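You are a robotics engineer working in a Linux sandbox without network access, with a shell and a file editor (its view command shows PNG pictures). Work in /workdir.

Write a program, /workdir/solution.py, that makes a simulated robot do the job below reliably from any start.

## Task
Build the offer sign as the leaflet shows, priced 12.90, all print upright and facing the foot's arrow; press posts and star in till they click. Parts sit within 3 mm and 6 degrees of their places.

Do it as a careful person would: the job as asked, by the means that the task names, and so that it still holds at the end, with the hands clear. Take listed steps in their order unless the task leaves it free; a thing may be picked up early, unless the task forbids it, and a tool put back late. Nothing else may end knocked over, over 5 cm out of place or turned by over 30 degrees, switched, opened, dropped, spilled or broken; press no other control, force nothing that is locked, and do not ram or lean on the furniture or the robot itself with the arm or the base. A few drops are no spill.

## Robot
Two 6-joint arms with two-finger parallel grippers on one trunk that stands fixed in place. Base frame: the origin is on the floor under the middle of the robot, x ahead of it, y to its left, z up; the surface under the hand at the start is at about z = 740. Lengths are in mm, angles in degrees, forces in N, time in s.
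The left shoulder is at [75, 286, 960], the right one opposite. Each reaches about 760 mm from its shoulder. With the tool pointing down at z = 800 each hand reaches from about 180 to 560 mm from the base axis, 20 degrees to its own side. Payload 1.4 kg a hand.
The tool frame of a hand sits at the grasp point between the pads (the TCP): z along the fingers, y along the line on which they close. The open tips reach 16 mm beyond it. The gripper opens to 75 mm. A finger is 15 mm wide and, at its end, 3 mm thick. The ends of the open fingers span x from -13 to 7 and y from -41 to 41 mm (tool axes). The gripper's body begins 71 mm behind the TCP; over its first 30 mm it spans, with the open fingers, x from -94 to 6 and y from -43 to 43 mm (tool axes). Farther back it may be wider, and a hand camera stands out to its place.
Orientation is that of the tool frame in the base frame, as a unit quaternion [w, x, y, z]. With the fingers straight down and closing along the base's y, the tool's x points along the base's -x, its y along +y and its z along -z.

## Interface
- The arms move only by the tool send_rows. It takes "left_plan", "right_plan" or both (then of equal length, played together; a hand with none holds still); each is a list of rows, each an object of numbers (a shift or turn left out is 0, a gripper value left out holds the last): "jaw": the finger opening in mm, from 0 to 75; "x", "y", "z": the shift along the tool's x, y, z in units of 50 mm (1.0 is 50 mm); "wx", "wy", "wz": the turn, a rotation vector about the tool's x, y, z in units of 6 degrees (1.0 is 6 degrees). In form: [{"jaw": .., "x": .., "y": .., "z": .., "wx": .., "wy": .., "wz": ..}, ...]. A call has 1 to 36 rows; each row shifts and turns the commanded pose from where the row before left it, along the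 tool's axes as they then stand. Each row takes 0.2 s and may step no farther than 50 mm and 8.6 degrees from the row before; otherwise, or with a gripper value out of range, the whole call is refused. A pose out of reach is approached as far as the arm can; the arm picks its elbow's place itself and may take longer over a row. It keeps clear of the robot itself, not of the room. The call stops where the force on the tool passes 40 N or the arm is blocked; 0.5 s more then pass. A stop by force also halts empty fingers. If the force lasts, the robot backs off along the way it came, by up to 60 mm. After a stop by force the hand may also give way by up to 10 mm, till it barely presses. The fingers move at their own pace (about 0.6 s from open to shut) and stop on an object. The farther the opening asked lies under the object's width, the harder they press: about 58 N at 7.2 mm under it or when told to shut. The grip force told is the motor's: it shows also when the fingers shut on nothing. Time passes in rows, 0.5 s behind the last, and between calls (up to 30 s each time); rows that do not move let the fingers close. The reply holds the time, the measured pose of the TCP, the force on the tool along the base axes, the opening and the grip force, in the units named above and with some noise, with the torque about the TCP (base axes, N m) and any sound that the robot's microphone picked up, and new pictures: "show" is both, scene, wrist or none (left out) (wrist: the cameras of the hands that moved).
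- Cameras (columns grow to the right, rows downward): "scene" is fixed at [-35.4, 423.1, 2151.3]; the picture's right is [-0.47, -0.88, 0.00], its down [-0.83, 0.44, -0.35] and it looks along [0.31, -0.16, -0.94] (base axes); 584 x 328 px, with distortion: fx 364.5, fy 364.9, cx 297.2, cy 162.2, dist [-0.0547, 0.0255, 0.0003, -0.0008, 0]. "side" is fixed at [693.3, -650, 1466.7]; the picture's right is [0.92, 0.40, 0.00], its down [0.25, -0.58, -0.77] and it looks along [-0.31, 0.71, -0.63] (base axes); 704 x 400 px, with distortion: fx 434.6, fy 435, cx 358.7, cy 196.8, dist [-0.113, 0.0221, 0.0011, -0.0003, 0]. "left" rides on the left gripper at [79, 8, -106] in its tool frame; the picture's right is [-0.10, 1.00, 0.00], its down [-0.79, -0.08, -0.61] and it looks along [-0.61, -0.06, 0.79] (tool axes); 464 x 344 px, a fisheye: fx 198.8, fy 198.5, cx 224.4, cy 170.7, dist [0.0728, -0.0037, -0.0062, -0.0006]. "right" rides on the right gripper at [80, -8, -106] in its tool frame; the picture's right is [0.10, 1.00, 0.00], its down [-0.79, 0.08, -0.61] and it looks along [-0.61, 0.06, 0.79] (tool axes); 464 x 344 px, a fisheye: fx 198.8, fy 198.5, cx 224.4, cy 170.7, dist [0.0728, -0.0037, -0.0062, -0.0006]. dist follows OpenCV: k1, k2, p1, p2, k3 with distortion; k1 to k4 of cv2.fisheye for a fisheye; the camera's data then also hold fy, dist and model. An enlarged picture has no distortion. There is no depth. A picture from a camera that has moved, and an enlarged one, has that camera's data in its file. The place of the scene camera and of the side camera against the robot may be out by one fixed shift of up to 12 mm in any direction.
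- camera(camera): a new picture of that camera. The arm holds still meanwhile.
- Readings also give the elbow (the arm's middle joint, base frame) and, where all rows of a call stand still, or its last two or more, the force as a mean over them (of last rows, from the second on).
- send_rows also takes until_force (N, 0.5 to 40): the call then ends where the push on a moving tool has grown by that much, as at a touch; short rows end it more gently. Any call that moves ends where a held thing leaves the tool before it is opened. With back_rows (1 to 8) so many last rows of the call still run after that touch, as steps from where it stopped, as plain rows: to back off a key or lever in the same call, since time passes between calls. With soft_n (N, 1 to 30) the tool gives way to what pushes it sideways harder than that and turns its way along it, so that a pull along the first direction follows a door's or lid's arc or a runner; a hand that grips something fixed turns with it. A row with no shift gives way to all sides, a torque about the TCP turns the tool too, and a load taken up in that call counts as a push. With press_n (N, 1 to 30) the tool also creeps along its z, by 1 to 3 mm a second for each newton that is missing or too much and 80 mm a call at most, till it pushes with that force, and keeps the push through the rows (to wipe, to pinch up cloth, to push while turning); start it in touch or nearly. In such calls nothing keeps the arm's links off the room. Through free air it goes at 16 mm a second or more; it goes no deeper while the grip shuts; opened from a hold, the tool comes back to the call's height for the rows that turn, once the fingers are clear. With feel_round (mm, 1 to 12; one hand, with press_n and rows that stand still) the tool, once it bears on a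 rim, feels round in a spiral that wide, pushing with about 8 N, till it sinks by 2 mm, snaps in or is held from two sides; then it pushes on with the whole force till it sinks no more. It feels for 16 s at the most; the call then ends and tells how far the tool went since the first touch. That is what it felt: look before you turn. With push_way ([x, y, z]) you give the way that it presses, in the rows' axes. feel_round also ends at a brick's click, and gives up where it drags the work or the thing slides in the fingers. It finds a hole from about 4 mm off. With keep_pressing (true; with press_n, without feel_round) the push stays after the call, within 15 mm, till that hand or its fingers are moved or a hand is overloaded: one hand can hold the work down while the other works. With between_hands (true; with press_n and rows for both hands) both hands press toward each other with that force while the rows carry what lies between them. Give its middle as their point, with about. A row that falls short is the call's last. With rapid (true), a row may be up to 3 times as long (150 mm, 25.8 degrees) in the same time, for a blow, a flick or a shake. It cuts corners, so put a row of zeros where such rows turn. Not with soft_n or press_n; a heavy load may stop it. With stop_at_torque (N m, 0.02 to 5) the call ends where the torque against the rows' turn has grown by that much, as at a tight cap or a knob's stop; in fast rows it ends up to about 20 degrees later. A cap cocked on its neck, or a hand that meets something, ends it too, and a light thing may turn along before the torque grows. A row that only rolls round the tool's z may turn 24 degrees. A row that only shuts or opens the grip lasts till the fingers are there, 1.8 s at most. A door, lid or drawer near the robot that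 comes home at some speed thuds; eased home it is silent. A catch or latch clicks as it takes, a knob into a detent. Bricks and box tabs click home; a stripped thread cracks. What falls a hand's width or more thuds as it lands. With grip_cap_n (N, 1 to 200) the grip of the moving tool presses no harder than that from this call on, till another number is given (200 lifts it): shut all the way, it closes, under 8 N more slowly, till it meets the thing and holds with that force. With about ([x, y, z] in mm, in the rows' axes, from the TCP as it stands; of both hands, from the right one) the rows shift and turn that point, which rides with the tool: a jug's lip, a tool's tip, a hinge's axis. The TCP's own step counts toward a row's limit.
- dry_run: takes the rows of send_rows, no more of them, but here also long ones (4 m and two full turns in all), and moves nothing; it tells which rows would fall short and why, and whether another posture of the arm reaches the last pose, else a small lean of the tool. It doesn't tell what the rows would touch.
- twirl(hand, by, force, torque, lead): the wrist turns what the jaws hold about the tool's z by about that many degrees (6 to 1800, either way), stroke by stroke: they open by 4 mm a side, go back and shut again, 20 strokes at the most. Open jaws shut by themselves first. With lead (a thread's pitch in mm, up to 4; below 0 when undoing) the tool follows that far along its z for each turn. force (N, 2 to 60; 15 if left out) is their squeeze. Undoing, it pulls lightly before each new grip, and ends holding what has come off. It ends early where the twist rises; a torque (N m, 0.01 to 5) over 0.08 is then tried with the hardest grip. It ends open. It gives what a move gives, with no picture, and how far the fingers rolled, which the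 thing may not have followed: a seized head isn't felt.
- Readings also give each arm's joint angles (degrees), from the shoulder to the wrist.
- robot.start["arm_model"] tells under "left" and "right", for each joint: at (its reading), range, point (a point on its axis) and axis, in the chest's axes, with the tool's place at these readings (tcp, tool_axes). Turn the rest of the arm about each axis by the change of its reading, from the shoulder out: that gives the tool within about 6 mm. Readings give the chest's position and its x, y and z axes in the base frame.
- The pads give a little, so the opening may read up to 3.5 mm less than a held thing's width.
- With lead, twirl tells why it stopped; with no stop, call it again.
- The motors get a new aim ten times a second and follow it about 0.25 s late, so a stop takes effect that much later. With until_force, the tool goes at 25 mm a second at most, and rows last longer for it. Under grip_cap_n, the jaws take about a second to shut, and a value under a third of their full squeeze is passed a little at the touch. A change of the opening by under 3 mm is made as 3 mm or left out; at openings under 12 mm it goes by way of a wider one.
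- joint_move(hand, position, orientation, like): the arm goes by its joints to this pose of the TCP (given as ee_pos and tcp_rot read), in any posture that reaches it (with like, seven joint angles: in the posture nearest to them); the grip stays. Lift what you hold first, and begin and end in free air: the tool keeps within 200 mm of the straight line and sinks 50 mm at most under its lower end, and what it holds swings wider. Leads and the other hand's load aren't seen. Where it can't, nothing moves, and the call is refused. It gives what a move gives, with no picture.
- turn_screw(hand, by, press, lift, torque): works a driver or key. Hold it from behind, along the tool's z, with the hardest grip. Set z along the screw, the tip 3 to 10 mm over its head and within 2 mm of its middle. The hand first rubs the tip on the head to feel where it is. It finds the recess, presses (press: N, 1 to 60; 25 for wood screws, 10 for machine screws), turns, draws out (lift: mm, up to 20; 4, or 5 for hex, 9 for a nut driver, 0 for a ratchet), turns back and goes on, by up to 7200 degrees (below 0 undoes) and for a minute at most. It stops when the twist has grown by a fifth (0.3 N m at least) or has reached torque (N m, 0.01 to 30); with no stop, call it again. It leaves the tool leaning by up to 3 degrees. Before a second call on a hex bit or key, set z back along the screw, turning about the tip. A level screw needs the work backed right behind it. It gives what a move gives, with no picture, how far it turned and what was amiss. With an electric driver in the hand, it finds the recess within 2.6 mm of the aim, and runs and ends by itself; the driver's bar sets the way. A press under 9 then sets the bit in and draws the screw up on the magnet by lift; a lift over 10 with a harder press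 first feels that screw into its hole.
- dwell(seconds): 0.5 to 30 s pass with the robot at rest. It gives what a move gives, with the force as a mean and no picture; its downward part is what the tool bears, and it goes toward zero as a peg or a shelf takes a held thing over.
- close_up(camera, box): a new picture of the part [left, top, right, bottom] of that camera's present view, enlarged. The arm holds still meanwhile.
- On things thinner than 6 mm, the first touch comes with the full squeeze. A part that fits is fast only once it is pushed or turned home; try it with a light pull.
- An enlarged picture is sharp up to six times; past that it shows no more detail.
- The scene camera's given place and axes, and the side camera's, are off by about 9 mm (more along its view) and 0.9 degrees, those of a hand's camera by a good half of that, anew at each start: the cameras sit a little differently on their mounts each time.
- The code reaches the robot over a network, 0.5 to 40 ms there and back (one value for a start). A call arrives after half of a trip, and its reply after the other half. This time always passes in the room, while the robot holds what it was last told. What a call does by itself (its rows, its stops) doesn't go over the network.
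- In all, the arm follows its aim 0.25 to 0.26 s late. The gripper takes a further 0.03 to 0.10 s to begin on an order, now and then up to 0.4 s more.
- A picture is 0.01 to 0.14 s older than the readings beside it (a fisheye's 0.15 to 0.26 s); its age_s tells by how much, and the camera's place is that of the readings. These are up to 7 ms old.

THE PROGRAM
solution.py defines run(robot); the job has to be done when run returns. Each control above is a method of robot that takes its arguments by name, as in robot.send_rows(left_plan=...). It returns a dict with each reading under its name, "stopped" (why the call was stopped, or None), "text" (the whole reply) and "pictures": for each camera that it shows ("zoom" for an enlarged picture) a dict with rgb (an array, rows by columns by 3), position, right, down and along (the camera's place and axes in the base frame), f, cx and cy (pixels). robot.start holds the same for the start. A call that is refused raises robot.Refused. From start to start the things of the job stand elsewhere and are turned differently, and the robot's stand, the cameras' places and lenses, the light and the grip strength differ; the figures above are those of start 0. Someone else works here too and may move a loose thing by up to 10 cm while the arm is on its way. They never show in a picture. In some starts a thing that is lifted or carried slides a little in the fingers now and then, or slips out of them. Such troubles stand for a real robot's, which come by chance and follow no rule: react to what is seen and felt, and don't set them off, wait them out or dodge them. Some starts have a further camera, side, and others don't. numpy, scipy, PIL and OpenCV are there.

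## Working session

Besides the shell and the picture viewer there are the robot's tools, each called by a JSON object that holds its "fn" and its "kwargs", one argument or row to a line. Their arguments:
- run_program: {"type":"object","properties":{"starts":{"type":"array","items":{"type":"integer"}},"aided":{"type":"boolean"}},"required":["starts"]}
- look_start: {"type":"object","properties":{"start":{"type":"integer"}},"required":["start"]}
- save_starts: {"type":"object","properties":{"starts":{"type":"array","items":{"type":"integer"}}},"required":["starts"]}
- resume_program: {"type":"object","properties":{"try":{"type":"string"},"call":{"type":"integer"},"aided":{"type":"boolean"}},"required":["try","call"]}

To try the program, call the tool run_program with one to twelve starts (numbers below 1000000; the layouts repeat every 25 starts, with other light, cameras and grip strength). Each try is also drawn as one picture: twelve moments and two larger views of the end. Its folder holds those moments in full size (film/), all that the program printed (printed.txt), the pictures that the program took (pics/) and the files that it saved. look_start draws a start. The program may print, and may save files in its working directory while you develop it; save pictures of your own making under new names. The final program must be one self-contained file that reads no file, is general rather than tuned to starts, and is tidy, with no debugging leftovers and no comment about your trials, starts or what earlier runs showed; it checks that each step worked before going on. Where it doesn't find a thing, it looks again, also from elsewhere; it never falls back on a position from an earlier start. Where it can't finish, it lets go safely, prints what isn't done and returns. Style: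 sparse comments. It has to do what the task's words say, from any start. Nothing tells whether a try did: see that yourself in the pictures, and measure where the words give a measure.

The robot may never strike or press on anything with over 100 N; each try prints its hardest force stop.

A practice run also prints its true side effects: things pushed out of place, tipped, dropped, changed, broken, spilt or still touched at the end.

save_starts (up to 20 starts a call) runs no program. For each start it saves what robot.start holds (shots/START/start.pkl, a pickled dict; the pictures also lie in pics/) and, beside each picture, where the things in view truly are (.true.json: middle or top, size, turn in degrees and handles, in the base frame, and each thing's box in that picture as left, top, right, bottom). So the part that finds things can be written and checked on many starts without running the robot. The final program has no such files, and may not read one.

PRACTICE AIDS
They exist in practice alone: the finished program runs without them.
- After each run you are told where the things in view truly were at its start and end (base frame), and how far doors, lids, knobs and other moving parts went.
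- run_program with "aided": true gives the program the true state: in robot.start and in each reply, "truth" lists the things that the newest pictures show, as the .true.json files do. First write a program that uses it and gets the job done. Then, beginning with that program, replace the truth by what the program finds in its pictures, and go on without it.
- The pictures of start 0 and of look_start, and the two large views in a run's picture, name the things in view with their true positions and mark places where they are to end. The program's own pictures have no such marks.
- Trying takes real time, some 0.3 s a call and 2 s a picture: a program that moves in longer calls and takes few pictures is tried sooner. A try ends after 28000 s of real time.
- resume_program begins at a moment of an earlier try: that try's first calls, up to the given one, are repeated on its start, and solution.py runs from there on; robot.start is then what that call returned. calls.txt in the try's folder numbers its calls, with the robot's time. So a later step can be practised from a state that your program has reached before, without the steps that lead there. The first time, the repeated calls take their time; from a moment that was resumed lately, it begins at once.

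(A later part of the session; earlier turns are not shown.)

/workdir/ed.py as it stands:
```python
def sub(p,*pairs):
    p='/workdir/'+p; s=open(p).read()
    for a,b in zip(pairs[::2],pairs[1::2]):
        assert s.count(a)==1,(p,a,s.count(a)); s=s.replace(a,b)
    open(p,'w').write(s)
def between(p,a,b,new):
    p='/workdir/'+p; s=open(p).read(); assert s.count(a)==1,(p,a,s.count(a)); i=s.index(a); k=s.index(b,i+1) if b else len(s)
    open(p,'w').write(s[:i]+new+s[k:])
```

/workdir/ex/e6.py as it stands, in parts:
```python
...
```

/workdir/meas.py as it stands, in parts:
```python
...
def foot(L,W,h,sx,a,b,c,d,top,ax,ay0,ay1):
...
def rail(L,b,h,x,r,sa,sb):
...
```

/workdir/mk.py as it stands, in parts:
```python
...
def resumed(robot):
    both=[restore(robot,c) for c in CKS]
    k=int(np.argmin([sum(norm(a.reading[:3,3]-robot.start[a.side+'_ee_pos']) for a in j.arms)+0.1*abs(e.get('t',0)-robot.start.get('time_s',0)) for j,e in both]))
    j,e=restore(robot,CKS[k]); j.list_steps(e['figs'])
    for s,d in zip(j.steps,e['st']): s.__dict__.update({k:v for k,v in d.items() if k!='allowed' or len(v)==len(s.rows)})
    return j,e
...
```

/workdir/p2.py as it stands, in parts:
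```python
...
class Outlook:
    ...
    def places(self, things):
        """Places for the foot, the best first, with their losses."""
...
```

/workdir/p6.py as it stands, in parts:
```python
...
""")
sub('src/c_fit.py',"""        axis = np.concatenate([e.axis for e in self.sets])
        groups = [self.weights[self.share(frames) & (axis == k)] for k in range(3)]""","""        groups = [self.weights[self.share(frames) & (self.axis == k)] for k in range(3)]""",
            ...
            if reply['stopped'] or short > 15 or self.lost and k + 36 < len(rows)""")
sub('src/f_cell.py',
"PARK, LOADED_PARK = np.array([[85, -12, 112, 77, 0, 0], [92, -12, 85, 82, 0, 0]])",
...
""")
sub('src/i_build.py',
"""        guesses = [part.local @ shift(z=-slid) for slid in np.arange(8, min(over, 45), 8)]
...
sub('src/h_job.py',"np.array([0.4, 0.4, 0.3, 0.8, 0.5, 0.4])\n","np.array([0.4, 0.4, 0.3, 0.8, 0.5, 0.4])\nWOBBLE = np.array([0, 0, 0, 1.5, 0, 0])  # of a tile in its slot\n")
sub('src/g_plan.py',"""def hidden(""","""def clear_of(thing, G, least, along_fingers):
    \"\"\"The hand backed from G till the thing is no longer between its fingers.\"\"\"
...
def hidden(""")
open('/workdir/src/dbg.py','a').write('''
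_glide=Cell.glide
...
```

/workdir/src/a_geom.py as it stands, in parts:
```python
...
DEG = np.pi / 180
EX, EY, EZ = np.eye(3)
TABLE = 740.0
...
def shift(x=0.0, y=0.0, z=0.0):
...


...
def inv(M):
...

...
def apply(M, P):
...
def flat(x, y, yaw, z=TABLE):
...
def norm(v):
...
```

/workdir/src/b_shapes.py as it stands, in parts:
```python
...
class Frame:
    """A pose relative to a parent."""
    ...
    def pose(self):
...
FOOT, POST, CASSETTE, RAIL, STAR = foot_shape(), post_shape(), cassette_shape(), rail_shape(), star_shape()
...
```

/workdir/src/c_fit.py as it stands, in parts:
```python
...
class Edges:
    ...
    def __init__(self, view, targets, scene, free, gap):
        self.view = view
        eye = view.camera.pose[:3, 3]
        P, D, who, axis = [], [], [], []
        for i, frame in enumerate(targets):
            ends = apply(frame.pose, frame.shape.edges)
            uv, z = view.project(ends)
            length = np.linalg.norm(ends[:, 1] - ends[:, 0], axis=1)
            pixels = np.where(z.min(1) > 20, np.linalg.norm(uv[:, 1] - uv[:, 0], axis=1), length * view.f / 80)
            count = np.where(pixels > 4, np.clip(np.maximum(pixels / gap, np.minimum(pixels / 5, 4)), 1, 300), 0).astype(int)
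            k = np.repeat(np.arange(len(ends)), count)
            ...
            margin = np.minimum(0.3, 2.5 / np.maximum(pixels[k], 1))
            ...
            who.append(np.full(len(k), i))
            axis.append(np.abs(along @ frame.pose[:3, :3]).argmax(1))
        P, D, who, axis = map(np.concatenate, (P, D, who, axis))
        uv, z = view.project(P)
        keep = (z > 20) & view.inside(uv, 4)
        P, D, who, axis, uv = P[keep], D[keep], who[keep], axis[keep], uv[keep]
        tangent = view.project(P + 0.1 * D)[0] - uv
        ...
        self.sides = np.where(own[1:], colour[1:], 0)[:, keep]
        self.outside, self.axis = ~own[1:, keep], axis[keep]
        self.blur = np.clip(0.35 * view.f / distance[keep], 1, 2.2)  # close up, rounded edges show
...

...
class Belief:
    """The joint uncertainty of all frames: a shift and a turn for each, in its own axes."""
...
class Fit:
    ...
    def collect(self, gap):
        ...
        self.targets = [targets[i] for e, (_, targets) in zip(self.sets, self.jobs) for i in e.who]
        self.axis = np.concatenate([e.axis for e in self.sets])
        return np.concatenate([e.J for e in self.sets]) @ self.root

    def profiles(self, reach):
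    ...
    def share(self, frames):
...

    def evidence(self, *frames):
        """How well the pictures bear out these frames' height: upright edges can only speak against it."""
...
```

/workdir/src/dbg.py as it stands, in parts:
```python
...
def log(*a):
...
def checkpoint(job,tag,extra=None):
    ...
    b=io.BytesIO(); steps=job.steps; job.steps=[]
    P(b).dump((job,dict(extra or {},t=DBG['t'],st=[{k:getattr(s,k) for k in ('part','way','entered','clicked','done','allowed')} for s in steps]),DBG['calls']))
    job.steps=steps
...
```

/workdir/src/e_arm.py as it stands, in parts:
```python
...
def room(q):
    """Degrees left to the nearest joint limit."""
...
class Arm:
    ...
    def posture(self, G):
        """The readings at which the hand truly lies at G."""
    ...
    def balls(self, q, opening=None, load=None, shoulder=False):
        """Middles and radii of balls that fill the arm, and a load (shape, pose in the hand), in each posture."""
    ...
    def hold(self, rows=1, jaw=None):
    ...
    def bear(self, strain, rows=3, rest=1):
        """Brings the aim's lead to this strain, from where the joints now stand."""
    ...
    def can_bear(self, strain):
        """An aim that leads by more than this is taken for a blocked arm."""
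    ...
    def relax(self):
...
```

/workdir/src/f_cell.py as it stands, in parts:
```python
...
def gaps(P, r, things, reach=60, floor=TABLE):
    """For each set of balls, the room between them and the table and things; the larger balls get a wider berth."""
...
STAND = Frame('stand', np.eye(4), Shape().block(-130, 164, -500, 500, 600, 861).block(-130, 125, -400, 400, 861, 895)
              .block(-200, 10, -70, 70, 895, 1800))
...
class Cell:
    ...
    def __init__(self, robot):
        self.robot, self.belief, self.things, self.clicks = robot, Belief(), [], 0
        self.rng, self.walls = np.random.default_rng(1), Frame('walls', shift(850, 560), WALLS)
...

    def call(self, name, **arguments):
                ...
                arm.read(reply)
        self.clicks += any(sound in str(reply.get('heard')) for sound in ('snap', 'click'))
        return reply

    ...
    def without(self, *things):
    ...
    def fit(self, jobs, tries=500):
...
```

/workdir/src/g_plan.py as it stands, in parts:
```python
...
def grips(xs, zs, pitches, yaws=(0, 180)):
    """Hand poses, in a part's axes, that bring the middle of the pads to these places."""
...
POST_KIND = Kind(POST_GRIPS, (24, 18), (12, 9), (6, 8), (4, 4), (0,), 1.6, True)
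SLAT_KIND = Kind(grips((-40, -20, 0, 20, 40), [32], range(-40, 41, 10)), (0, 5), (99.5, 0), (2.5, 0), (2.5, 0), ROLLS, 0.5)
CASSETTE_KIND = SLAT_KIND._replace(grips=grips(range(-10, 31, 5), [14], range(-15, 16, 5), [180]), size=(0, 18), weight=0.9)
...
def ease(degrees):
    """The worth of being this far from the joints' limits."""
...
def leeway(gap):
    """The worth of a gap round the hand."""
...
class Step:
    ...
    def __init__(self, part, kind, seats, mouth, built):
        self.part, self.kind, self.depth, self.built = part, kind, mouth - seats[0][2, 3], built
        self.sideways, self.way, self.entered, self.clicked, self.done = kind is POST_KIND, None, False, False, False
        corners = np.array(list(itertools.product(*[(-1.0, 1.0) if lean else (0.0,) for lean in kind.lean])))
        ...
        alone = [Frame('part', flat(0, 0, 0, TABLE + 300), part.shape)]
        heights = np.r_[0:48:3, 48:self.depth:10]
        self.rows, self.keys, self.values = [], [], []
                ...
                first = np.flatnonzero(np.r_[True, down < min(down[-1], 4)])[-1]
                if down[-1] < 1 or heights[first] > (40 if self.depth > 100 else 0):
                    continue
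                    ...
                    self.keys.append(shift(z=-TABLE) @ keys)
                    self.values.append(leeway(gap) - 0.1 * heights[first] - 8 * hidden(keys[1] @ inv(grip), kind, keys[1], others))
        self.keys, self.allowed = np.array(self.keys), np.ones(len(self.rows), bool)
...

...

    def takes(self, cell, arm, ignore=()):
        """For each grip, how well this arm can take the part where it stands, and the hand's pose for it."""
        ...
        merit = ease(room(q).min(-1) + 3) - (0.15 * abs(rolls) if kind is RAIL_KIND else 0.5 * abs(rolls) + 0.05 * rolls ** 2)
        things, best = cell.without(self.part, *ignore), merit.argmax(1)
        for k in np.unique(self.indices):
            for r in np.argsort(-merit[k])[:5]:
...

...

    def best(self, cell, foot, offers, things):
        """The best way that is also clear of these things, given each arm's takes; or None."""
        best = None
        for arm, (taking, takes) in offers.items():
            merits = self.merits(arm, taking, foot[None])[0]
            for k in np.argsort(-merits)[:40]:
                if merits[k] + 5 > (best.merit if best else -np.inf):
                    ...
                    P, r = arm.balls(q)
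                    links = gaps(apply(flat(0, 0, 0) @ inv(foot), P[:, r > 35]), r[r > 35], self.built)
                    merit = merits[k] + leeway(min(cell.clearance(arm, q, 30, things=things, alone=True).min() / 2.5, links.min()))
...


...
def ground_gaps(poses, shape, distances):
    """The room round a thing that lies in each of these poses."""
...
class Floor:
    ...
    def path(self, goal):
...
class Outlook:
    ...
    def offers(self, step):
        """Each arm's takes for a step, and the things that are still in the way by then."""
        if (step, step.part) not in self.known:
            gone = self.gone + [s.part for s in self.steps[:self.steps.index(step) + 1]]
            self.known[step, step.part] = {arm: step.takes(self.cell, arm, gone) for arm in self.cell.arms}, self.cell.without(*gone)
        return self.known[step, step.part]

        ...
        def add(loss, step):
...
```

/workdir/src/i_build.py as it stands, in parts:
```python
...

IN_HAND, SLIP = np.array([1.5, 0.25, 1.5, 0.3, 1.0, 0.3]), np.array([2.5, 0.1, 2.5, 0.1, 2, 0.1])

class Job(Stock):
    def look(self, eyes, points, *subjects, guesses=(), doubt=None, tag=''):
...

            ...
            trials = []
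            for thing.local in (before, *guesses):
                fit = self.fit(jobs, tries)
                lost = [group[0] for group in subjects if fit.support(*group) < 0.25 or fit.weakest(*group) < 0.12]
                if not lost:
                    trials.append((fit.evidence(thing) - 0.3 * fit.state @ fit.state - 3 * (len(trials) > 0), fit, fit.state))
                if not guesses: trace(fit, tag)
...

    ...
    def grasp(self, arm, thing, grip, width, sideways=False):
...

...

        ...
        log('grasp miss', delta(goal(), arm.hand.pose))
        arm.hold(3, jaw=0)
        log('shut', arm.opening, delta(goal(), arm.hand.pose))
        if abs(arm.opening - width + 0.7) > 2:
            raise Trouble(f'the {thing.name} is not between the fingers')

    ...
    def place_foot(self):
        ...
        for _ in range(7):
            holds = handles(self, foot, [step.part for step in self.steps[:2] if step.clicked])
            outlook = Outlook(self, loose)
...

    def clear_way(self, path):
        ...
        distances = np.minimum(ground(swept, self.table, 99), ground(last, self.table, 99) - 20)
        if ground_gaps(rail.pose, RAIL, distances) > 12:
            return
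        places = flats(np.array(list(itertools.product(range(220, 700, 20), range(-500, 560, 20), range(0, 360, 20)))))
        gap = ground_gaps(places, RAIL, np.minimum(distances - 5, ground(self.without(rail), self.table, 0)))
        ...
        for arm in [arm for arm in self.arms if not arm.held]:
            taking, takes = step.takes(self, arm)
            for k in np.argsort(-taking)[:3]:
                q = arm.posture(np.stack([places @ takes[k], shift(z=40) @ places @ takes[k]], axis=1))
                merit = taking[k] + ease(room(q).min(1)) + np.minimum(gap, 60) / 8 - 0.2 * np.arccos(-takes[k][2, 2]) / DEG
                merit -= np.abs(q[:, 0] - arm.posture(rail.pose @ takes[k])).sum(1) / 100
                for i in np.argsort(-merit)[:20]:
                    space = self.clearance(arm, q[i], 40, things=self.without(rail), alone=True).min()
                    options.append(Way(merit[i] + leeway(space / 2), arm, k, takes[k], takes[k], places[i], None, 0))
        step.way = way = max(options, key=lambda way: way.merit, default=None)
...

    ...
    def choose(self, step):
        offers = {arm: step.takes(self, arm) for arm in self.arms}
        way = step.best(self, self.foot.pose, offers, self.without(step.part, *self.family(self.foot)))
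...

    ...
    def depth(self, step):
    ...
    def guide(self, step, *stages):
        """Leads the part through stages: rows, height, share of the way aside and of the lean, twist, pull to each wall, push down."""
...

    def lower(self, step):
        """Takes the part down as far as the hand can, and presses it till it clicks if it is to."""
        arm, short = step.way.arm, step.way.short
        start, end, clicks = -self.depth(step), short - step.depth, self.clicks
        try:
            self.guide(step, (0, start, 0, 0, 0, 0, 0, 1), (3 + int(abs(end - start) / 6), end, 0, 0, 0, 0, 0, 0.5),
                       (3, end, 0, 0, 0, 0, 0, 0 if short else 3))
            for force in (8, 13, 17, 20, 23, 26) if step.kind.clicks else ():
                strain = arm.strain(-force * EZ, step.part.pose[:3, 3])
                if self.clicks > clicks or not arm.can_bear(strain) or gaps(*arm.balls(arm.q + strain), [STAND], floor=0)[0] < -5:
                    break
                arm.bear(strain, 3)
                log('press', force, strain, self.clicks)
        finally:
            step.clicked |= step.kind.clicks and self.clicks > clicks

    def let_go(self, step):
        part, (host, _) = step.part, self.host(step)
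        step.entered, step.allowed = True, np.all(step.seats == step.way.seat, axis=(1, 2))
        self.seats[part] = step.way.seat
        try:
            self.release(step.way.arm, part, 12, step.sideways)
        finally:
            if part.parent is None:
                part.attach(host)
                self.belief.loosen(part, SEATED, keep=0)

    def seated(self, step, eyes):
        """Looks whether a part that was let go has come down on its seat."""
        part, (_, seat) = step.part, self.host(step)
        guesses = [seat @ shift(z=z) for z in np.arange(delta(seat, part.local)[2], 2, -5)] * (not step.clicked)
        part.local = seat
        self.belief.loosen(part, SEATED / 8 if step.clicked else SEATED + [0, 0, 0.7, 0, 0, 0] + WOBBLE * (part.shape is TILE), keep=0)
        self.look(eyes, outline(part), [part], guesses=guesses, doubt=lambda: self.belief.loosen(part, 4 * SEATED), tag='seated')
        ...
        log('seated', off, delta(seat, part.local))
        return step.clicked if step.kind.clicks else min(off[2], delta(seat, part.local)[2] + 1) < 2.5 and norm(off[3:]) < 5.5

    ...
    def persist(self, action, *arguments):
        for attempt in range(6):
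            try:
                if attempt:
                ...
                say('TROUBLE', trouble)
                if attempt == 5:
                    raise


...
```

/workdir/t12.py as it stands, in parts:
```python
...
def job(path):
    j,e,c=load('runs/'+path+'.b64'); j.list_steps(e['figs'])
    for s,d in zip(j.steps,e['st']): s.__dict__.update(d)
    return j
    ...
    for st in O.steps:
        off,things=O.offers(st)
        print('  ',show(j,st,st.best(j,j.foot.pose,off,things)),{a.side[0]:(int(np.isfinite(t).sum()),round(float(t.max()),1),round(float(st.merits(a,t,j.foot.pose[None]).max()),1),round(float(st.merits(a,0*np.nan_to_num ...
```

```bash
cd /workdir && cat > p7.py <<'E'
from ed import *
sub('src/c_fit.py',
"P, D, who, axis = [], [], [], []","P, D, who, axis, edge = [], [], [], [], []",
"            axis.append(np.abs(along @ frame.pose[:3, :3]).argmax(1))\n","            axis.append(np.abs(along @ frame.pose[:3, :3]).argmax(1))\n            edge.append(k)\n",
"P, D, who, axis = map(np.concatenate, (P, D, who, axis))","P, D, who, axis, edge = map(np.concatenate, (P, D, who, axis, edge))",
"P, D, who, axis, uv = P[keep], D[keep], who[keep], axis[keep], uv[keep]","P, D, who, axis, edge, uv = (a[keep] for a in (P, D, who, axis, edge, uv))",
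"self.outside, self.axis = ~own[1:, keep], axis[keep]","self.outside, self.axis, self.edge = ~own[1:, keep], axis[keep], edge[keep]",
"        self.axis = np.concatenate([e.axis for e in self.sets])\n","        self.axis = np.concatenate([e.axis for e in self.sets])\n        self.edge = np.concatenate([e.edge * len(self.sets) + k for k, e in enumerate(self.sets)])\n")
between('src/c_fit.py','    def evidence(self',None,'''    def evidence(self, frame):
        """How well the pictures bear out just this place: a long edge speaks for it no more than a short one."""
        gain, edge = self.weights[self.share([frame])] - 0.3, self.edge[self.share([frame])]
        return float(np.minimum(gain, 0).sum() + np.minimum(np.bincount(edge, np.maximum(gain, 0)), 3).sum())
''')
sub('src/f_cell.py',
"self.robot, self.belief, self.things, self.clicks = robot, Belief(), [], 0","self.robot, self.belief, self.things = robot, Belief(), []\n        self.touched, self.fast = None, set()  # the thing last gripped, and the parts that have clicked in",
"        self.clicks += any(sound in str(reply.get('heard')) for sound in ('snap', 'click'))\n",
"""        heard = str(reply.get('heard'))
        if 'pop' in heard:
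            self.fast.discard(self.touched)
        elif 'snap' in heard or 'click' in heard:
            self.fast.add(self.touched)
""")
sub('src/g_plan.py',
"grips((-40, -20, 0, 20, 40), [32], range(-40, 41, 10))","grips((-60, -50, -40, -20, 0, 20, 40, 50, 60), [32], range(-40, 41, 10))",
"self.sideways, self.way, self.entered, self.clicked, self.done = kind is POST_KIND, None, False, False, False","self.sideways, self.way, self.entered, self.done = kind is POST_KIND, None, False, False",
"heights = np.r_[0:48:3, 48:self.depth:10]","heights = np.r_[0:60:3, 60:self.depth:10]",
"heights[first] > (40 if self.depth > 100 else 0)","heights[first] > (54 if self.depth > 100 else 0)",
"self.values.append(leeway(gap) - 0.1 * heights[first] - 8","self.values.append(leeway(gap) - (heights[first] / 19) ** 2 - 8",
"""        for arm, (taking, takes) in offers.items():
            merits = self.merits(arm, taking, foot[None])[0]
""","""        into_sign = flat(0, 0, 0) @ inv(foot)
        for arm, (taking, takes) in offers.items():
            taking, k = taking.copy(), np.flatnonzero(np.isfinite(taking))
            if len(k) and not self.entered and not arm.held and norm((self.part.pose - foot)[:2, 3]) < 450:
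                P, r = arm.balls(arm.posture(self.part.pose @ takes[k]), 40)
                taking[k] += leeway(gaps(apply(into_sign, P), r, self.built, 30, 0) / 2.5) - 5
            merits = self.merits(arm, taking, foot[None])[0]
""",
"links = gaps(apply(flat(0, 0, 0) @ inv(foot), P[:, r > 35]), r[r > 35], self.built)","links = gaps(apply(into_sign, P[:, r > 35]), r[r > 35], self.built)")
sub('src/i_build.py',
"        arm.hold(3, jaw=0)\n","        self.touched = thing\n        arm.hold(3, jaw=0)\n",
"if abs(arm.opening - width + 0.7) > 2:","if not -2.7 < arm.opening - width < 3.5:",
"[step.part for step in self.steps[:2] if step.clicked]","[post for post in self.posts if post in self.fast]",
"""                q = arm.posture(np.stack([places @ takes[k], shift(z=40) @ places @ takes[k]], axis=1))
                merit = taking[k] + ease(room(q).min(1)) + np.minimum(gap, 60) / 8 - 0.2 * np.arccos(-takes[k][2, 2]) / DEG
""","""                grip = step.kind.grips[k]
                q = arm.posture(np.stack([places @ grip, shift(z=40) @ places @ grip], axis=1))
                merit = taking[k] + ease(room(q).min(1)) + np.minimum(gap, 60) / 8 - 0.2 * np.arccos(-grip[2, 2]) / DEG
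""",
"arm, k, takes[k], takes[k], places[i]","arm, k, takes[k], grip, places[i]",
"- 3 * (len(trials) > 0), fit","- 4 * (thing.local is not before), fit",
"            for thing.local in (before, *guesses):\n                fit = self.fit(jobs, tries)","            for k, thing.local in enumerate((before, *guesses)):\n                fit = self.fit(jobs, tries)",
"4 * (thing.local is not before), fit","4 * (k > 0), fit",
"* (not step.clicked)","* (part not in self.fast)",
"SEATED / 8 if step.clicked else","SEATED / 8 if part in self.fast else",
"return step.clicked if step.kind.clicks else","return part in self.fast if step.kind.clicks else",
"for attempt in range(6):\n            try:","for attempt in range(TRIES):\n            try:",
"if attempt == 5:","if attempt == TRIES - 1:",
"IN_HAND, SLIP =","TRIES = 4\nIN_HAND, SLIP =")
between('src/i_build.py','    def lower(self','    def let_go','''    def lower(self, step):
        """Takes the part down as far as the hand can, and presses it till it clicks if it is to."""
        arm, part, short = step.way.arm, step.part, step.way.short
        start, end = -self.depth(step), short - step.depth
        self.guide(step, (0, start, 0, 0, 0, 0, 0, 1), (3 + int(abs(end - start) / 6), end, 0, 0, 0, 0, 0, 0.5),
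                   (3, end, 0, 0, 0, 0, 0, 0 if short else 3))
        for force in (8, 13, 17, 20, 23, 26) if step.kind.clicks else ():
            strain = arm.strain(-force * EZ, part.pose[:3, 3])
            if part in self.fast or not arm.can_bear(strain) or gaps(*arm.balls(arm.q + strain), [STAND], floor=0)[0] < -5:
                break
            arm.bear(strain, 3, 2)
            step.pressed += force == 23
            log('press', force, strain, part in self.fast)
        if step.pressed > 1 and part not in self.fast:
            self.tug(step)

    def tug(self, step):
        """Tries with a light pull whether a part is fast that was not heard to click."""
        arm = step.way.arm
        arm.relax()
        before = self.depth(step)
        arm.bear(arm.strain(6 * EZ, step.part.pose[:3, 3]), 3, 3)
        log('tug', before, self.depth(step))
        if self.depth(step) > before - 4:
            self.fast.add(step.part)
        arm.bear(arm.strain(-3 * EZ, step.part.pose[:3, 3]), 4, 2)

''')
sub('src/g_plan.py',"self.sideways, self.way, self.entered, self.done = kind is POST_KIND, None, False, False","self.sideways, self.way, self.entered, self.pressed, self.done = kind is POST_KIND, None, False, 0, False")
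sub('src/dbg.py',"'entered','clicked','done'","'entered','pressed','done'")
E
python3 p7.py && python3 t12.py 036_start6/ck_0094_step0 036_start9/ck_0450_step5 2>&1 | tail -30; (python3 t2.py 0 1 2 3 4 5 6 > v/a.txt 2>&1 &) ; python3 t2.py 7 8 9 10 11 12 > v/b.txt 2>&1; sleep 25; cat v/a.txt v/b.txt
```

```text
036_start6/ck_0094_step0 [436.48  11.89 110.31] [1030.  560.] [array([ 0.4, -0.9,  1.8, -0.4,  2. ,  4. ]), array([-0.3, -0.2, -0.1,  1.5,  1. , -2.6])] [array([ 6., -4.,  4.]), array([3., 1., 0.])]
Traceback (most recent call last):
  File "/workdir/t12.py", line 11, in <module>
    O.total(O.exact,j.foot.pose[None],np.zeros(1))
    ~~~~~~~^^^^^^^^^^^^^^^^^^^^^^^^^^^^^^^^^^^^^^^
  File "/workdir/src/g_plan.py", line 357, in total
    loss = functools.reduce(add, self.steps[len(self.posts):], loss)
  File "/workdir/src/g_plan.py", line 354, in add
    more[alive] = rate(step, feet[alive])
                  ~~~~^^^^^^^^^^^^^^^^^^^
  File "/workdir/src/g_plan.py", line 346, in exact
    ways = [step.best(self.cell, F, *self.offers(step)) for F in feet]
            ~~~~~~~~~^^^^^^^^^^^^^^^^^^^^^^^^^^^^^^^^^^
  File "/workdir/src/g_plan.py", line 165, in best
    merits = self.merits(arm, taking, foot[None])[0]
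             ~~~~~~~~~~~^^^^^^^^^^^^^^^^^^^^^^^^^
  File "/workdir/src/g_plan.py", line 150, in merits
    merits, rows = np.full((len(feet), len(static)), -np.inf), np.flatnonzero(np.isfinite(static) & self.allowed)
                                                                              ~~~~~~~~~~~~~~~~~~~~^~~~~~~~~~~~~~
ValueError: operands could not be broadcast together with shapes (60,) (8,) 
0 [ 600.  -85. -161.] -> [278. 172.  80.] L11 [('r', 39), ('r', 24)] t 4 12 post r m24 x0 z145 y180 p30 r0 s0 | post r m22 x0 z95 y180 p58 r0 s0
1 [463.  50.  78.] -> [382.  32. 100.] L11 [('l', 13)] t 4 12 post r m21 x0 z120 y90 p82 r0 s0 | post r m22 x0 z95 y90 p58 r0 s0
2 [467. 113.  90.] -> [382.  50. 140.] L603 [('l', 20)] t 4 11 post r m22 x0 z120 y90 p45 r0 s0 | post r m22 x0 z120 y90 p45 r0 s0 | top ra NONE
3 [529. 158. -24.] -> [348.  85. 120.] L31 [('l', 45)] t 4 18 post r m22 x0 z95 y90 p58 r0 s0 | post r m18 x0 z172 y90 p58 r0 s0 | head l m14 x0 z32 y180 p10 r9 s0 | top  r m15 x0 z12 y-0 p-30 r0 s0
4 [549.  43. 147.] -> [418.  15. 170.] L5 [('l', 19)] t 4 13 post r m24 x0 z145 y90 p30 r0 s0 | post r m22 x0 z95 y90 p58 r0 s0
5 [340.  16.  43.] -> [348.  32. -70.] L7 [('l', 30)] t 5 24 post r m21 x0 z145 y90 p45 r0 s0 | post r m22 x0 z95 y90 p58 r0 s0
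7 [535. 142.  51.] -> [382.  68. 160.] L2 [('l', 36)] t 4 11 post r m24 x0 z145 y90 p30 r0 s0 | post r m24 x0 z145 y90 p30 r0 s0
8 [487.  -2. 169.] -> [435.  15. 160.] L5 [('l', 9)] t 4 9 post r m24 x0 z145 y90 p30 r0 s0 | post r m24 x0 z145 y90 p30 r0 s0
9 [540.  65.  58.] -> [382.  32. 150.] L4 [('r', 33)] t 4 18 post r m22 x0 z120 y90 p58 r0 s0 | post r m22 x0 z95 y90 p70 r0 s0
10 [545. 202.  86.] -> [435.  50.   0.] L8 [('l', 35)] t 4 10 post r m22 x0 z95 y90 p58 r0 s0 | post r m24 x0 z145 y90 p30 r0 s0
11 [421. 118.  89.] -> [382.  50. 130.] L2 [('l', 16)] t 4 10 post r m24 x0 z145 y90 p30 r0 s0 | post r m24 x0 z145 y90 p30 r0 s0
12 [ 723. -119.  173.] -> [400.  50. 160.] L604 [('r', 39), ('l', 11)] t 4 10 post r m24 x0 z145 y-0 p30 r0 s0 | post r m24 x0 z145 y90 p30 r0 s0 | top ra NONE
```

```bash
cd /workdir && cat > p8.py <<'E'
from ed import *
sub('t12.py',"s.__dict__.update(d)","s.__dict__.update({k:v for k,v in d.items() if k!='allowed' or len(v)==len(s.rows)})","off,things=O.offers(st)","off,things,_=O.offers(st)","off,things))","*O.offers(st)))")
sub('src/g_plan.py',
"def takes(self, cell, arm, ignore=()):","def takes(self, cell, arm, things):",
"        things, best = cell.without(self.part, *ignore), merit.argmax(1)\n","        best = merit.argmax(1)\n",
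'''    def best(self, cell, foot, offers, things):
        """The best way that is also clear of these things, given each arm's takes; or None."""
''','''    def best(self, cell, foot, offers, things, crowded=False):
        """The best way that is also clear of these things, given each arm's takes; or None.

        crowded: the takes have yet to be checked against the sign."""
''',
"if len(k) and not self.entered and not arm.held and norm","if crowded and len(k) and norm",
'''        """Each arm's takes for a step, and the things that are still in the way by then."""
        if (step, step.part) not in self.known:
            gone = self.gone + [s.part for s in self.steps[:self.steps.index(step) + 1]]
            self.known[step, step.part] = {arm: step.takes(self.cell, arm, gone) for arm in self.cell.arms}, self.cell.without(*gone)
''','''        """Each arm's takes for a step, the things that are still in the way by then, and whether the sign may be."""
        if (step, step.part) not in self.known:
            things = self.cell.without(*self.gone, *[s.part for s in self.steps[:self.steps.index(step) + 1]])
            stays = step.part not in self.gone + [arm.held for arm in self.cell.arms]
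            self.known[step, step.part] = {arm: step.takes(self.cell, arm, things) for arm in self.cell.arms}, things, stays
''')
sub('src/i_build.py',
"offers = {arm: step.takes(self, arm) for arm in self.arms}","offers = {arm: step.takes(self, arm, self.without(step.part)) for arm in self.arms}",
"""        if ground_gaps(rail.pose, RAIL, distances) > 12:
            return
""","""        sign = [Frame(f.name, path[-1] @ shift(z=-TABLE) @ f.pose, f.shape) for f in step.built]
        if ground_gaps(rail.pose, RAIL, distances) > 12 and all(step.takes(self, arm, sign)[0].max() >= min(
                step.takes(self, arm, [])[0].max() - 2, 8) for arm in self.arms):
            return
""",
"taking, takes = step.takes(self, arm)\n","taking, takes = step.takes(self, arm, self.without(rail))\n",
"things=self.without(rail), alone=True).min()","things=self.without(rail) + sign, alone=True).min()")
E
python3 p8.py && python3 t12.py 036_start6/ck_0094_step0 036_start9/ck_0450_step5 2>&1 | cut -c1-110| tail -30; (python3 t2.py 2 6 > v/a.txt 2>&1 &) ; python3 t2.py 3 12 > v/b.txt 2>&1; sleep 10; cat v/a.txt v/b.txt
```

```text
036_start6/ck_0094_step0 [436.48  11.89 110.31] [1030.  560.] [array([ 0.4, -0.9,  1.8, -0.4,  2. ,  4. ]), ar
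   post r m22 x0 z95 y90 p58 r0 s0 {'l': (0, -inf, -inf, 19.8), 'r': (15, 10.0, 17.8, 19.8)}
   post r m22 x0 z95 y90 p58 r0 s0 {'l': (0, -inf, -inf, 19.8), 'r': (13, 10.0, 17.4, 19.8)}
   name l m18 x40 z32 y180 p20 r0 s48 {'l': (30, 12.0, 12.8, 12.8), 'r': (0, -inf, -inf, -inf)}
   pric l m11 x5 z14 y180 p15 r0 s45 {'l': (82, 10.1, 15.0, 17.4), 'r': (0, -inf, -inf, -inf)}
   tile r m22 x7 z59 y-0 p12 r0 s0 {'l': (0, -inf, -inf, 18.5), 'r': (14, 12.0, 17.5, 17.5)}
   tile r m22 x0 z58 y180 p-25 r0 s0 {'l': (0, -inf, -inf, 19.2), 'r': (13, 12.0, 18.1, 18.5)}
   tile r m25 x0 z59 y-0 p12 r0 s0 {'l': (0, -inf, -inf, 21.7), 'r': (20, 12.0, 19.7, 19.7)}
   tile r m23 x-7 z59 y-0 p12 r0 s0 {'l': (0, -inf, -inf, 20.6), 'r': (20, 12.0, 17.9, 17.9)}
   head l m20 x-60 z32 y180 p30 r6 s0 {'l': (111, 6.6, 14.9, 22.1), 'r': (0, -inf, -inf, 13.9)}
   top  l m23 x0 z12 y180 p30 r0 s0 {'l': (9, 9.0, 18.5, 22.7), 'r': (0, -inf, -inf, 17.2)}
   star l m27 x0 z52 y180 p30 r0 s0 {'l': (46, 12.0, 21.5, 21.5), 'r': (1, -13.7, -inf, 17.6)}
036_start9/ck_0450_step5 [379.06  64.47  80.99] [926. 706.] [array([ 0.5, -0.4,  0.3, -1.1,  1.7, -1.1]), arra
   tile NONE {'l': (0, -inf, -inf, 21.7), 'r': (13, 12.0, 18.5, 18.5)}
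   tile r m26 x0 z59 y-0 p12 r0 s0 {'l': (0, -inf, -inf, 21.7), 'r': (20, 12.0, 20.6, 20.6)}
   tile r m21 x0 z59 y-0 p12 r0 s0 {'l': (0, -inf, -inf, 20.9), 'r': (20, 12.0, 20.3, 20.3)}
   head l m25 x-60 z32 y180 p30 r0 s0 {'l': (111, 12.0, 20.1, 21.8), 'r': (0, -inf, -inf, 22.1)}
   top  l m23 x0 z12 y-0 p-20 r0 s0 {'l': (37, 9.4, 18.2, 22.7), 'r': (0, -inf, -inf, 22.7)}
   star l m25 x0 z52 y-0 p-30 r0 s0 {'l': (44, 12.0, 19.5, 21.5), 'r': (0, -inf, -inf, 21.5)}
2 [467. 113.  90.] -> [382.  50. 140.] L3 [('l', 20)] t 4 11 post r m22 x0 z120 y90 p45 r0 s0 | post r m22 x0 z120 y90 p45 r0 s0
6 [ 546. -121.  163.] -> [400.  32. 140.] L7 [('l', 29)] t 4 13 post r m22 x0 z95 y90 p58 r0 s0 | post r m22 x0 z95 y90 p58 r0 s0
3 [529. 158. -24.] -> [348.  85. 120.] L31 [('l', 45)] t 4 19 post r m22 x0 z95 y90 p58 r0 s0 | post r m18 x0 z172 y90 p58 r0 s0 | head l m14 x0 z32 y180 p10 r9 s0 | top  r m15 x0 z12 y-0 p-30 r0 s0
12 [ 723. -119.  173.] -> [400.  50. 160.] L4 [('r', 39), ('l', 11)] t 4 9 post r m24 x0 z145 y-0 p30 r0 s0 | post r m24 x0 z145 y90 p30 r0 s0
```

```bash
cd /workdir && python3 mk.py src/dbg.py ex/e6.py
```

```text
(no output)
```

{"fn": "run_program", "kwargs": {
  "starts": [1,2,5,6,7,9,10,12],
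  "aided": true
}}

```text
start 1: the program ran to its end; ended at 1284 s after 669 calls; force stops 0; side effects: none; picture: runs/037_start1/film.png
truly, at the start (base frame, mm): sign foot middle [463.0, 50.0, 757.0], turned 78.0 degrees; name slat middle [522.0, 376.0, 769.0], turned -77.0 degrees; header slat middle [575.0, 389.0, 769.0], turned -77.0 degrees; price cassette middle [359.0, 323.0, 778.0], turned -77.0 degrees; figure nine tile middle [477.0, -215.0, 780.0], turned -87.0 degrees; figure one tile middle [484.0, -355.0, 780.0], turned -87.0 degrees; figure zero tile middle [541.0, -212.0, 780.0], turned -87.0 degrees; figure two tile middle [544.0, -281.0, 780.0], turned -87.0 degrees; top rail middle [314.0, 8.0, 749.0], turned -104.0 degrees; sign post middle [703.0, -273.0, 846.0], turned -127.0 degrees; sign post middle [751.0, -208.0, 846.0], turned -127.0 degrees; sale star middle [468.0, 363.0, 788.0], turned -77.0 degrees; figure five tile middle [481.0, -285.0, 780.0], turned -87.0 degrees; tile block middle [513.0, -283.0, 751.0], turned -87.0 degrees; figure seven tile middle [548.0, -351.0, 780.0], turned -87.0 degrees; slat block middle [522.0, 376.0, 750.0], turned -77.0 degrees
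truly, at the end (base frame, mm): sign foot middle [369.0, -2.0, 757.0], turned 102.0 degrees; name slat middle [369.0, -2.0, 795.0], turned 102.0 degrees; header slat middle [369.0, -3.0, 913.0], turned 102.0 degrees; price cassette middle [369.0, -2.0, 854.0], turned 102.0 degrees; figure nine tile middle [364.0, 21.0, 856.0], turned 102.0 degrees; figure one tile middle [382.0, -67.0, 856.0], turned 102.0 degrees; figure zero tile middle [354.0, 63.0, 856.0], turned 102.0 degrees; figure two tile middle [373.0, -25.0, 856.0], turned 102.0 degrees; top rail middle [369.0, -3.0, 945.0], turned -78.0 degrees; sign post middle [391.0, -106.0, 851.0], turned -78.0 degrees; sign post middle [347.0, 101.0, 851.0], turned -78.0 degrees; sale star middle [369.0, -3.0, 983.0], turned 102.0 degrees
[49 117s] TROUBLE the top rail is not where it was
[669 1284s] DONE

start 2: the program ran to its end; ended at 1217 s after 732 calls; force stops 0; side effects: none; picture: runs/037_start2/film.png
truly, at the start (base frame, mm): sign foot middle [467.0, 113.0, 757.0], turned 90.0 degrees; name slat middle [504.0, 426.0, 769.0], turned -100.0 degrees; header slat middle [558.0, 416.0, 769.0], turned -100.0 degrees; price cassette middle [357.0, 371.0, 778.0], turned -90.0 degrees; figure nine tile middle [443.0, -175.0, 780.0], turned -77.0 degrees; figure one tile middle [475.0, -311.0, 780.0], turned -77.0 degrees; figure zero tile middle [505.0, -160.0, 780.0], turned -77.0 degrees; figure two tile middle [521.0, -228.0, 780.0], turned -77.0 degrees; top rail middle [331.0, 98.0, 749.0], turned 79.0 degrees; sign post middle [669.0, -281.0, 846.0], turned -89.0 degrees; sign post middle [668.0, -201.0, 846.0], turned -89.0 degrees; sale star middle [449.0, 435.0,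 788.0], turned -100.0 degrees; end cap middle [349.0, -632.0, 751.0], turned -178.0 degrees; end cap middle [409.0, -632.0, 751.0], turned -178.0 degrees; figure five tile middle [459.0, -243.0, 780.0], turned -77.0 degrees; figure seven tile middle [537.0, -296.0, 780.0], turned -77.0 degrees
truly, at the end (base frame, mm): sign foot middle [368.0, 62.0, 757.0], turned 124.0 degrees; name slat middle [368.0, 62.0, 795.0], turned 124.0 degrees; header slat middle [367.0, 62.0, 913.0], turned 125.0 degrees; price cassette middle [368.0, 61.0, 854.0], turned 124.0 degrees; figure nine tile middle [354.0, 82.0, 856.0], turned 124.0 degrees; figure one tile middle [405.0, 6.0, 856.0], turned 124.0 degrees; figure zero tile middle [330.0, 117.0, 856.0], turned 124.0 degrees; figure two tile middle [381.0, 42.0, 856.0], turned 125.0 degrees; top rail middle [367.0, 62.0, 945.0], turned 124.0 degrees; sign post middle [428.0, -25.0, 851.0], turned -56.0 degrees; sign post middle [308.0, 149.0, 851.0], turned -56.0 degrees; sale star middle [367.0, 62.0, 983.0], turned 124.0 degrees
[732 1217s] DONE

start 5: the program ran to its end; ended at 1192 s after 684 calls; force stops 0; side effects: none; picture: runs/037_start5/film.png
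truly, at the start (base frame, mm): sign foot middle [340.0, 16.0, 757.0], turned 43.0 degrees; name slat middle [480.0, 297.0, 769.0], turned -100.0 degrees; header slat middle [535.0, 288.0, 769.0], turned -100.0 degrees; price cassette middle [239.0, 313.0, 778.0], turned -96.0 degrees; figure nine tile middle [307.0, -181.0, 780.0], turned -105.0 degrees; figure one tile middle [270.0, -317.0, 780.0], turned -105.0 degrees; figure zero tile middle [369.0, -198.0, 780.0], turned -105.0 degrees; figure two tile middle [350.0, -266.0, 780.0], turned -105.0 degrees; top rail middle [555.0, -90.0, 749.0], turned 100.0 degrees; sign post middle [695.0, -253.0, 846.0], turned -64.0 degrees; sign post middle [659.0, -181.0, 846.0], turned -64.0 degrees; sale star middle [426.0, 306.0, 788.0], turned -100.0 degrees; figure five tile middle [288.0, -249.0, 780.0], turned -105.0 degrees; tile block middle [319.0, -257.0, 751.0], turned -105.0 degrees; figure seven tile middle [332.0, -333.0, 780.0], turned -105.0 degrees; slat block middle [480.0, 297.0, 750.0], turned -100.0 degrees
truly, at the end (base frame, mm): sign foot middle [358.0, 75.0, 757.0], turned -7.0 degrees; name slat middle [357.0, 75.0, 795.0], turned -7.0 degrees; header slat middle [357.0, 75.0, 913.0], turned -7.0 degrees; price cassette middle [358.0, 75.0, 854.0], turned -7.0 degrees; figure nine tile middle [382.0, 72.0, 856.0], turned -7.0 degrees; figure one tile middle [292.0, 83.0, 856.0], turned -7.0 degrees; figure zero tile middle [424.0, 67.0, 856.0], turned -7.0 degrees; figure two tile middle [334.0, 78.0, 856.0], turned -7.0 degrees; top rail middle [357.0, 76.0, 945.0], turned 173.0 degrees; sign post middle [253.0, 88.0, 851.0], turned -7.0 degrees; sign post middle [463.0, 63.0, 851.0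], turned -7.0 degrees; sale star middle [357.0, 76.0, 983.0], turned -7.0 degrees; figure seven tile middle [332.0, -333.0, 780.0], turned -105.0 degrees; figure five tile middle [288.0, -249.0, 780.0], turned -105.0 degrees
[50 124s] TROUBLE the foot is not where it was
[684 1192s] DONE

start 6: the program ran to its end; ended at 1199 s after 652 calls; force stops 0; side effects: none; picture: runs/037_start6/film.png
truly, at the start (base frame, mm): sign foot middle [546.0, -121.0, 757.0], turned 163.0 degrees; name slat middle [554.0, 270.0, 769.0], turned -94.0 degrees; header slat middle [609.0, 267.0, 769.0], turned -94.0 degrees; price cassette middle [436.0, 280.0, 778.0], turned -95.0 degrees; figure nine tile middle [425.0, -261.0, 780.0], turned -92.0 degrees; figure one tile middle [419.0, -401.0, 780.0], turned -92.0 degrees; figure zero tile middle [488.0, -264.0, 780.0], turned -92.0 degrees; figure two tile middle [485.0, -334.0, 780.0], turned -92.0 degrees; top rail middle [526.0, 63.0, 749.0], turned 8.0 degrees; sign post middle [643.0, -470.0, 846.0], turned -129.0 degrees; sign post middle [693.0, -408.0, 846.0], turned -129.0 degrees; sale star middle [499.0, 274.0, 788.0], turned -94.0 degrees; figure five tile middle [422.0, -331.0, 780.0], turned -92.0 degrees; figure seven tile middle [482.0, -404.0, 780.0], turned -92.0 degrees; slat block middle [554.0, 270.0, 750.0], turned -94.0 degrees; tile block middle [454.0, -332.0, 751.0], turned -92.0 degrees
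truly, at the end (base frame, mm): sign foot middle [436.0, 23.0, 757.0], turned -72.0 degrees; name slat middle [436.0, 23.0, 795.0], turned -72.0 degrees; header slat middle [437.0, 23.0, 913.0], turned -72.0 degrees; price cassette middle [436.0, 23.0, 854.0], turned -72.0 degrees; figure nine tile middle [443.0, 0.0, 856.0], turned -72.0 degrees; figure one tile middle [416.0, 86.0, 856.0], turned -72.0 degrees; figure zero tile middle [456.0, -41.0, 856.0], turned -72.0 degrees; figure two tile middle [428.0, 45.0, 856.0], turned -72.0 degrees; top rail middle [436.0, 22.0, 945.0], turned -72.0 degrees; sign post middle [404.0, 124.0, 851.0], turned -72.0 degrees; sign post middle [469.0, -78.0, 851.0], turned -72.0 degrees; sale star middle [436.0, 22.0, 983.0], turned -72.0 degrees
[652 1199s] DONE

start 7: the program ran to its end; ended at 1183 s after 678 calls; force stops 0; side effects: none; picture: runs/037_start7/film.png
truly, at the start (base frame, mm): sign foot middle [535.0, 142.0, 757.0], turned 51.0 degrees; name slat middle [539.0, 424.0, 769.0], turned -107.0 degrees; header slat middle [592.0, 408.0, 769.0], turned -107.0 degrees; price cassette middle [385.0, 451.0, 778.0], turned -85.0 degrees; figure nine tile middle [384.0, -116.0, 780.0], turned -93.0 degrees; figure one tile middle [376.0, -256.0, 780.0], turned -93.0 degrees; figure zero tile middle [448.0, -120.0, 780.0], turned -93.0 degrees; figure two tile middle [444.0, -190.0, 780.0], turned -93.0 degrees; top rail middle [340.0, 186.0, 749.0], turned -96.0 degrees; sign post middle [596.0, -130.0, 846.0], turned -71.0 degrees; sign post middle [569.0, -54.0, 846.0], turned -71.0 degrees; sale star middle [487.0, 440.0, 788.0], turned -107.0 degrees; end cap middle [349.0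, -582.0, 751.0], turned -178.0 degrees; figure seven tile middle [440.0, -260.0, 780.0], turned -93.0 degrees; end cap middle [409.0, -582.0, 751.0], turned -178.0 degrees; figure five tile middle [380.0, -186.0, 780.0], turned -93.0 degrees
truly, at the end (base frame, mm): sign foot middle [393.0, 56.0, 757.0], turned 156.0 degrees; name slat middle [393.0, 56.0, 795.0], turned 156.0 degrees; header slat middle [393.0, 56.0, 913.0], turned 156.0 degrees; price cassette middle [394.0, 55.0, 854.0], turned 156.0 degrees; figure nine tile middle [371.0, 65.0, 856.0], turned 156.0 degrees; figure one tile middle [454.0, 28.0, 856.0], turned 156.0 degrees; figure zero tile middle [332.0, 82.0, 856.0], turned 156.0 degrees; figure two tile middle [416.0, 45.0, 856.0], turned 156.0 degrees; top rail middle [393.0, 57.0, 945.0], turned -24.0 degrees; sign post middle [490.0, 13.0, 851.0], turned -24.0 degrees; sign post middle [296.0, 99.0, 851.0], turned -24.0 degrees; sale star middle [393.0, 57.0, 983.0], turned 156.0 degrees
[366 663s] TROUBLE the right arm was stopped: out of reach
[678 1183s] DONE

start 9: the program ran to its end; ended at 1112 s after 635 calls; force stops 0; side effects: none; picture: runs/037_start9/film.png
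truly, at the start (base frame, mm): sign foot middle [540.0, 65.0, 757.0], turned 58.0 degrees; name slat middle [478.0, 427.0, 769.0], turned -65.0 degrees; header slat middle [528.0, 450.0, 769.0], turned -65.0 degrees; price cassette middle [304.0, 296.0, 778.0], turned -84.0 degrees; figure nine tile middle [400.0, -184.0, 780.0], turned -62.0 degrees; figure one tile middle [465.0, -308.0, 780.0], turned -62.0 degrees; figure zero tile middle [457.0, -154.0, 780.0], turned -62.0 degrees; figure two tile middle [490.0, -216.0, 780.0], turned -62.0 degrees; top rail middle [385.0, 120.0, 749.0], turned -91.0 degrees; sign post middle [748.0, -204.0, 846.0], turned -58.0 degrees; sign post middle [705.0, -137.0, 846.0], turned -58.0 degrees; sale star middle [428.0, 404.0, 788.0], turned -65.0 degrees; figure five tile middle [433.0, -246.0, 780.0], turned -62.0 degrees; tile block middle [461.0, -231.0, 751.0], turned -62.0 degrees; figure seven tile middle [522.0, -278.0, 780.0], turned -62.0 degrees; slat block middle [478.0, 427.0, 750.0], turned -65.0 degrees
truly, at the end (base frame, mm): sign foot middle [425.0, 33.0, 757.0], turned -7.0 degrees; name slat middle [425.0, 33.0, 795.0], turned -7.0 degrees; header slat middle [426.0, 32.0, 913.0], turned -7.0 degrees; price cassette middle [425.0, 32.0, 854.0], turned -7.0 degrees; figure nine tile middle [450.0, 29.0, 856.0], turned -7.0 degrees; figure one tile middle [359.0, 41.0, 856.0], turned -8.0 degrees; figure zero tile middle [491.0, 24.0, 856.0], turned -7.0 degrees; figure two tile middle [402.0, 35.0, 856.0], turned -7.0 degrees; top rail middle [426.0, 33.0, 945.0], turned -7.0 degrees; sign post middle [320.0, 46.0, 851.0], turned -7.0 degrees; sign post middle [531.0, 19.0, 851.0], turned -7.0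 degrees; sale star middle [426.0, 33.0, 983.0], turned -6.0 degrees
[635 1112s] DONE

start 10: the program ran to its end; ended at 1023 s after 572 calls; force stops 0; side effects: none; picture: runs/037_start10/film.png
truly, at the start (base frame, mm): sign foot middle [545.0, 202.0, 757.0], turned 86.0 degrees; name slat middle [387.0, 280.0, 769.0], turned -92.0 degrees; header slat middle [442.0, 278.0, 769.0], turned -92.0 degrees; price cassette middle [278.0, 302.0, 778.0], turned -89.0 degrees; figure nine tile middle [295.0, -160.0, 780.0], turned -78.0 degrees; figure one tile middle [324.0, -297.0, 780.0], turned -78.0 degrees; figure zero tile middle [357.0, -146.0, 780.0], turned -78.0 degrees; figure two tile middle [372.0, -215.0, 780.0], turned -78.0 degrees; top rail middle [496.0, -155.0, 749.0], turned 77.0 degrees; sign post middle [623.0, -336.0, 846.0], turned -102.0 degrees; sign post middle [640.0, -258.0, 846.0], turned -102.0 degrees; sale star middle [332.0, 282.0, 788.0], turned -92.0 degrees; figure five tile middle [309.0, -228.0, 780.0], turned -78.0 degrees; tile block middle [341.0, -222.0, 751.0], turned -78.0 degrees; slat block middle [387.0, 280.0, 750.0], turned -92.0 degrees; figure seven tile middle [387.0, -283.0, 780.0], turned -78.0 degrees
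truly, at the end (base frame, mm): sign foot middle [406.0, 61.0, 757.0], turned 4.0 degrees; name slat middle [406.0, 61.0, 795.0], turned 4.0 degrees; header slat middle [405.0, 60.0, 913.0], turned 4.0 degrees; price cassette middle [405.0, 61.0, 854.0], turned 4.0 degrees; figure nine tile middle [429.0, 63.0, 856.0], turned 4.0 degrees; figure one tile middle [339.0, 57.0, 856.0], turned 4.0 degrees; figure zero tile middle [471.0, 66.0, 856.0], turned 3.0 degrees; figure two tile middle [381.0, 60.0, 856.0], turned 4.0 degrees; top rail middle [406.0, 62.0, 945.0], turned 4.0 degrees; sign post middle [300.0, 54.0, 851.0], turned 3.0 degrees; sign post middle [512.0, 68.0, 851.0], turned 4.0 degrees; sale star middle [406.0, 62.0, 983.0], turned 4.0 degrees
[572 1023s] DONE

start 12: the program ran to its end; ended at 1034 s after 612 calls; force stops 0; side effects: none; picture: runs/037_start12/film.png
truly, at the start (base frame, mm): sign foot middle [723.0, -119.0, 757.0], turned 173.0 degrees; name slat middle [495.0, 272.0, 769.0], turned -85.0 degrees; header slat middle [550.0, 278.0, 769.0], turned -85.0 degrees; price cassette middle [376.0, 324.0, 778.0], turned -95.0 degrees; figure nine tile middle [385.0, -121.0, 780.0], turned -89.0 degrees; figure one tile middle [388.0, -261.0, 780.0], turned -89.0 degrees; figure zero tile middle [449.0, -120.0, 780.0], turned -89.0 degrees; figure two tile middle [450.0, -190.0, 780.0], turned -89.0 degrees; top rail middle [399.0, 44.0, 749.0], turned 173.0 degrees; sign post middle [590.0, -434.0, 846.0], turned -64.0 degrees; sign post middle [555.0, -362.0, 846.0], turned -64.0 degrees; sale star middle [441.0, 267.0, 788.0], turned -85.0 degrees; figure five tile middle [386.0, -191.0, 780.0],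 turned -89.0 degrees; tile block middle [418.0, -191.0, 751.0], turned -89.0 degrees; figure seven tile middle [452.0, -260.0, 780.0], turned -89.0 degrees; slat block middle [495.0, 272.0, 750.0], turned -85.0 degrees
truly, at the end (base frame, mm): sign foot middle [400.0, 50.0, 757.0], turned 161.0 degrees; name slat middle [401.0, 50.0, 795.0], turned 161.0 degrees; header slat middle [399.0, 50.0, 913.0], turned 161.0 degrees; price cassette middle [400.0, 50.0, 854.0], turned 161.0 degrees; figure nine tile middle [378.0, 57.0, 856.0], turned 161.0 degrees; figure one tile middle [463.0, 28.0, 856.0], turned 161.0 degrees; figure zero tile middle [337.0, 72.0, 856.0], turned 160.0 degrees; figure two tile middle [424.0, 42.0, 856.0], turned 161.0 degrees; top rail middle [479.0, 464.0, 751.0], turned -168.0 degrees; sign post middle [500.0, 15.0, 851.0], turned -19.0 degrees; sign post middle [300.0, 85.0, 851.0], turned -19.0 degrees; sale star middle [440.0, 267.0, 788.0], turned -85.0 degrees; slat block middle [495.0, 272.0, 750.0], turned -85.0 degrees; leaflet middle [750.0, 373.0, 873.0], turned -90.0 degrees
[609 1031s] TROUBLE the left arm was stopped: stopped in row 9 (left hand): the held thing left the tool; the commanded pose is now the measured one
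[612 1034s]  if not st.done: checkpoint(j,'step%d'%k,dict(figs=j.figures)); j.persist(j.do,st)
                                                                   ~~~~~~~~~^^^^^^^^^
  File "solution.py", line 2101, in persist
    self.retreat(arm)
    ~~~~~~~~~~~~^^^^^
  File "solution.py", line 2087, in retreat
    raise Dropped(f'the {arm.held.name} was dropped')
<run_path>.Dropped: the top rail was dropped
```

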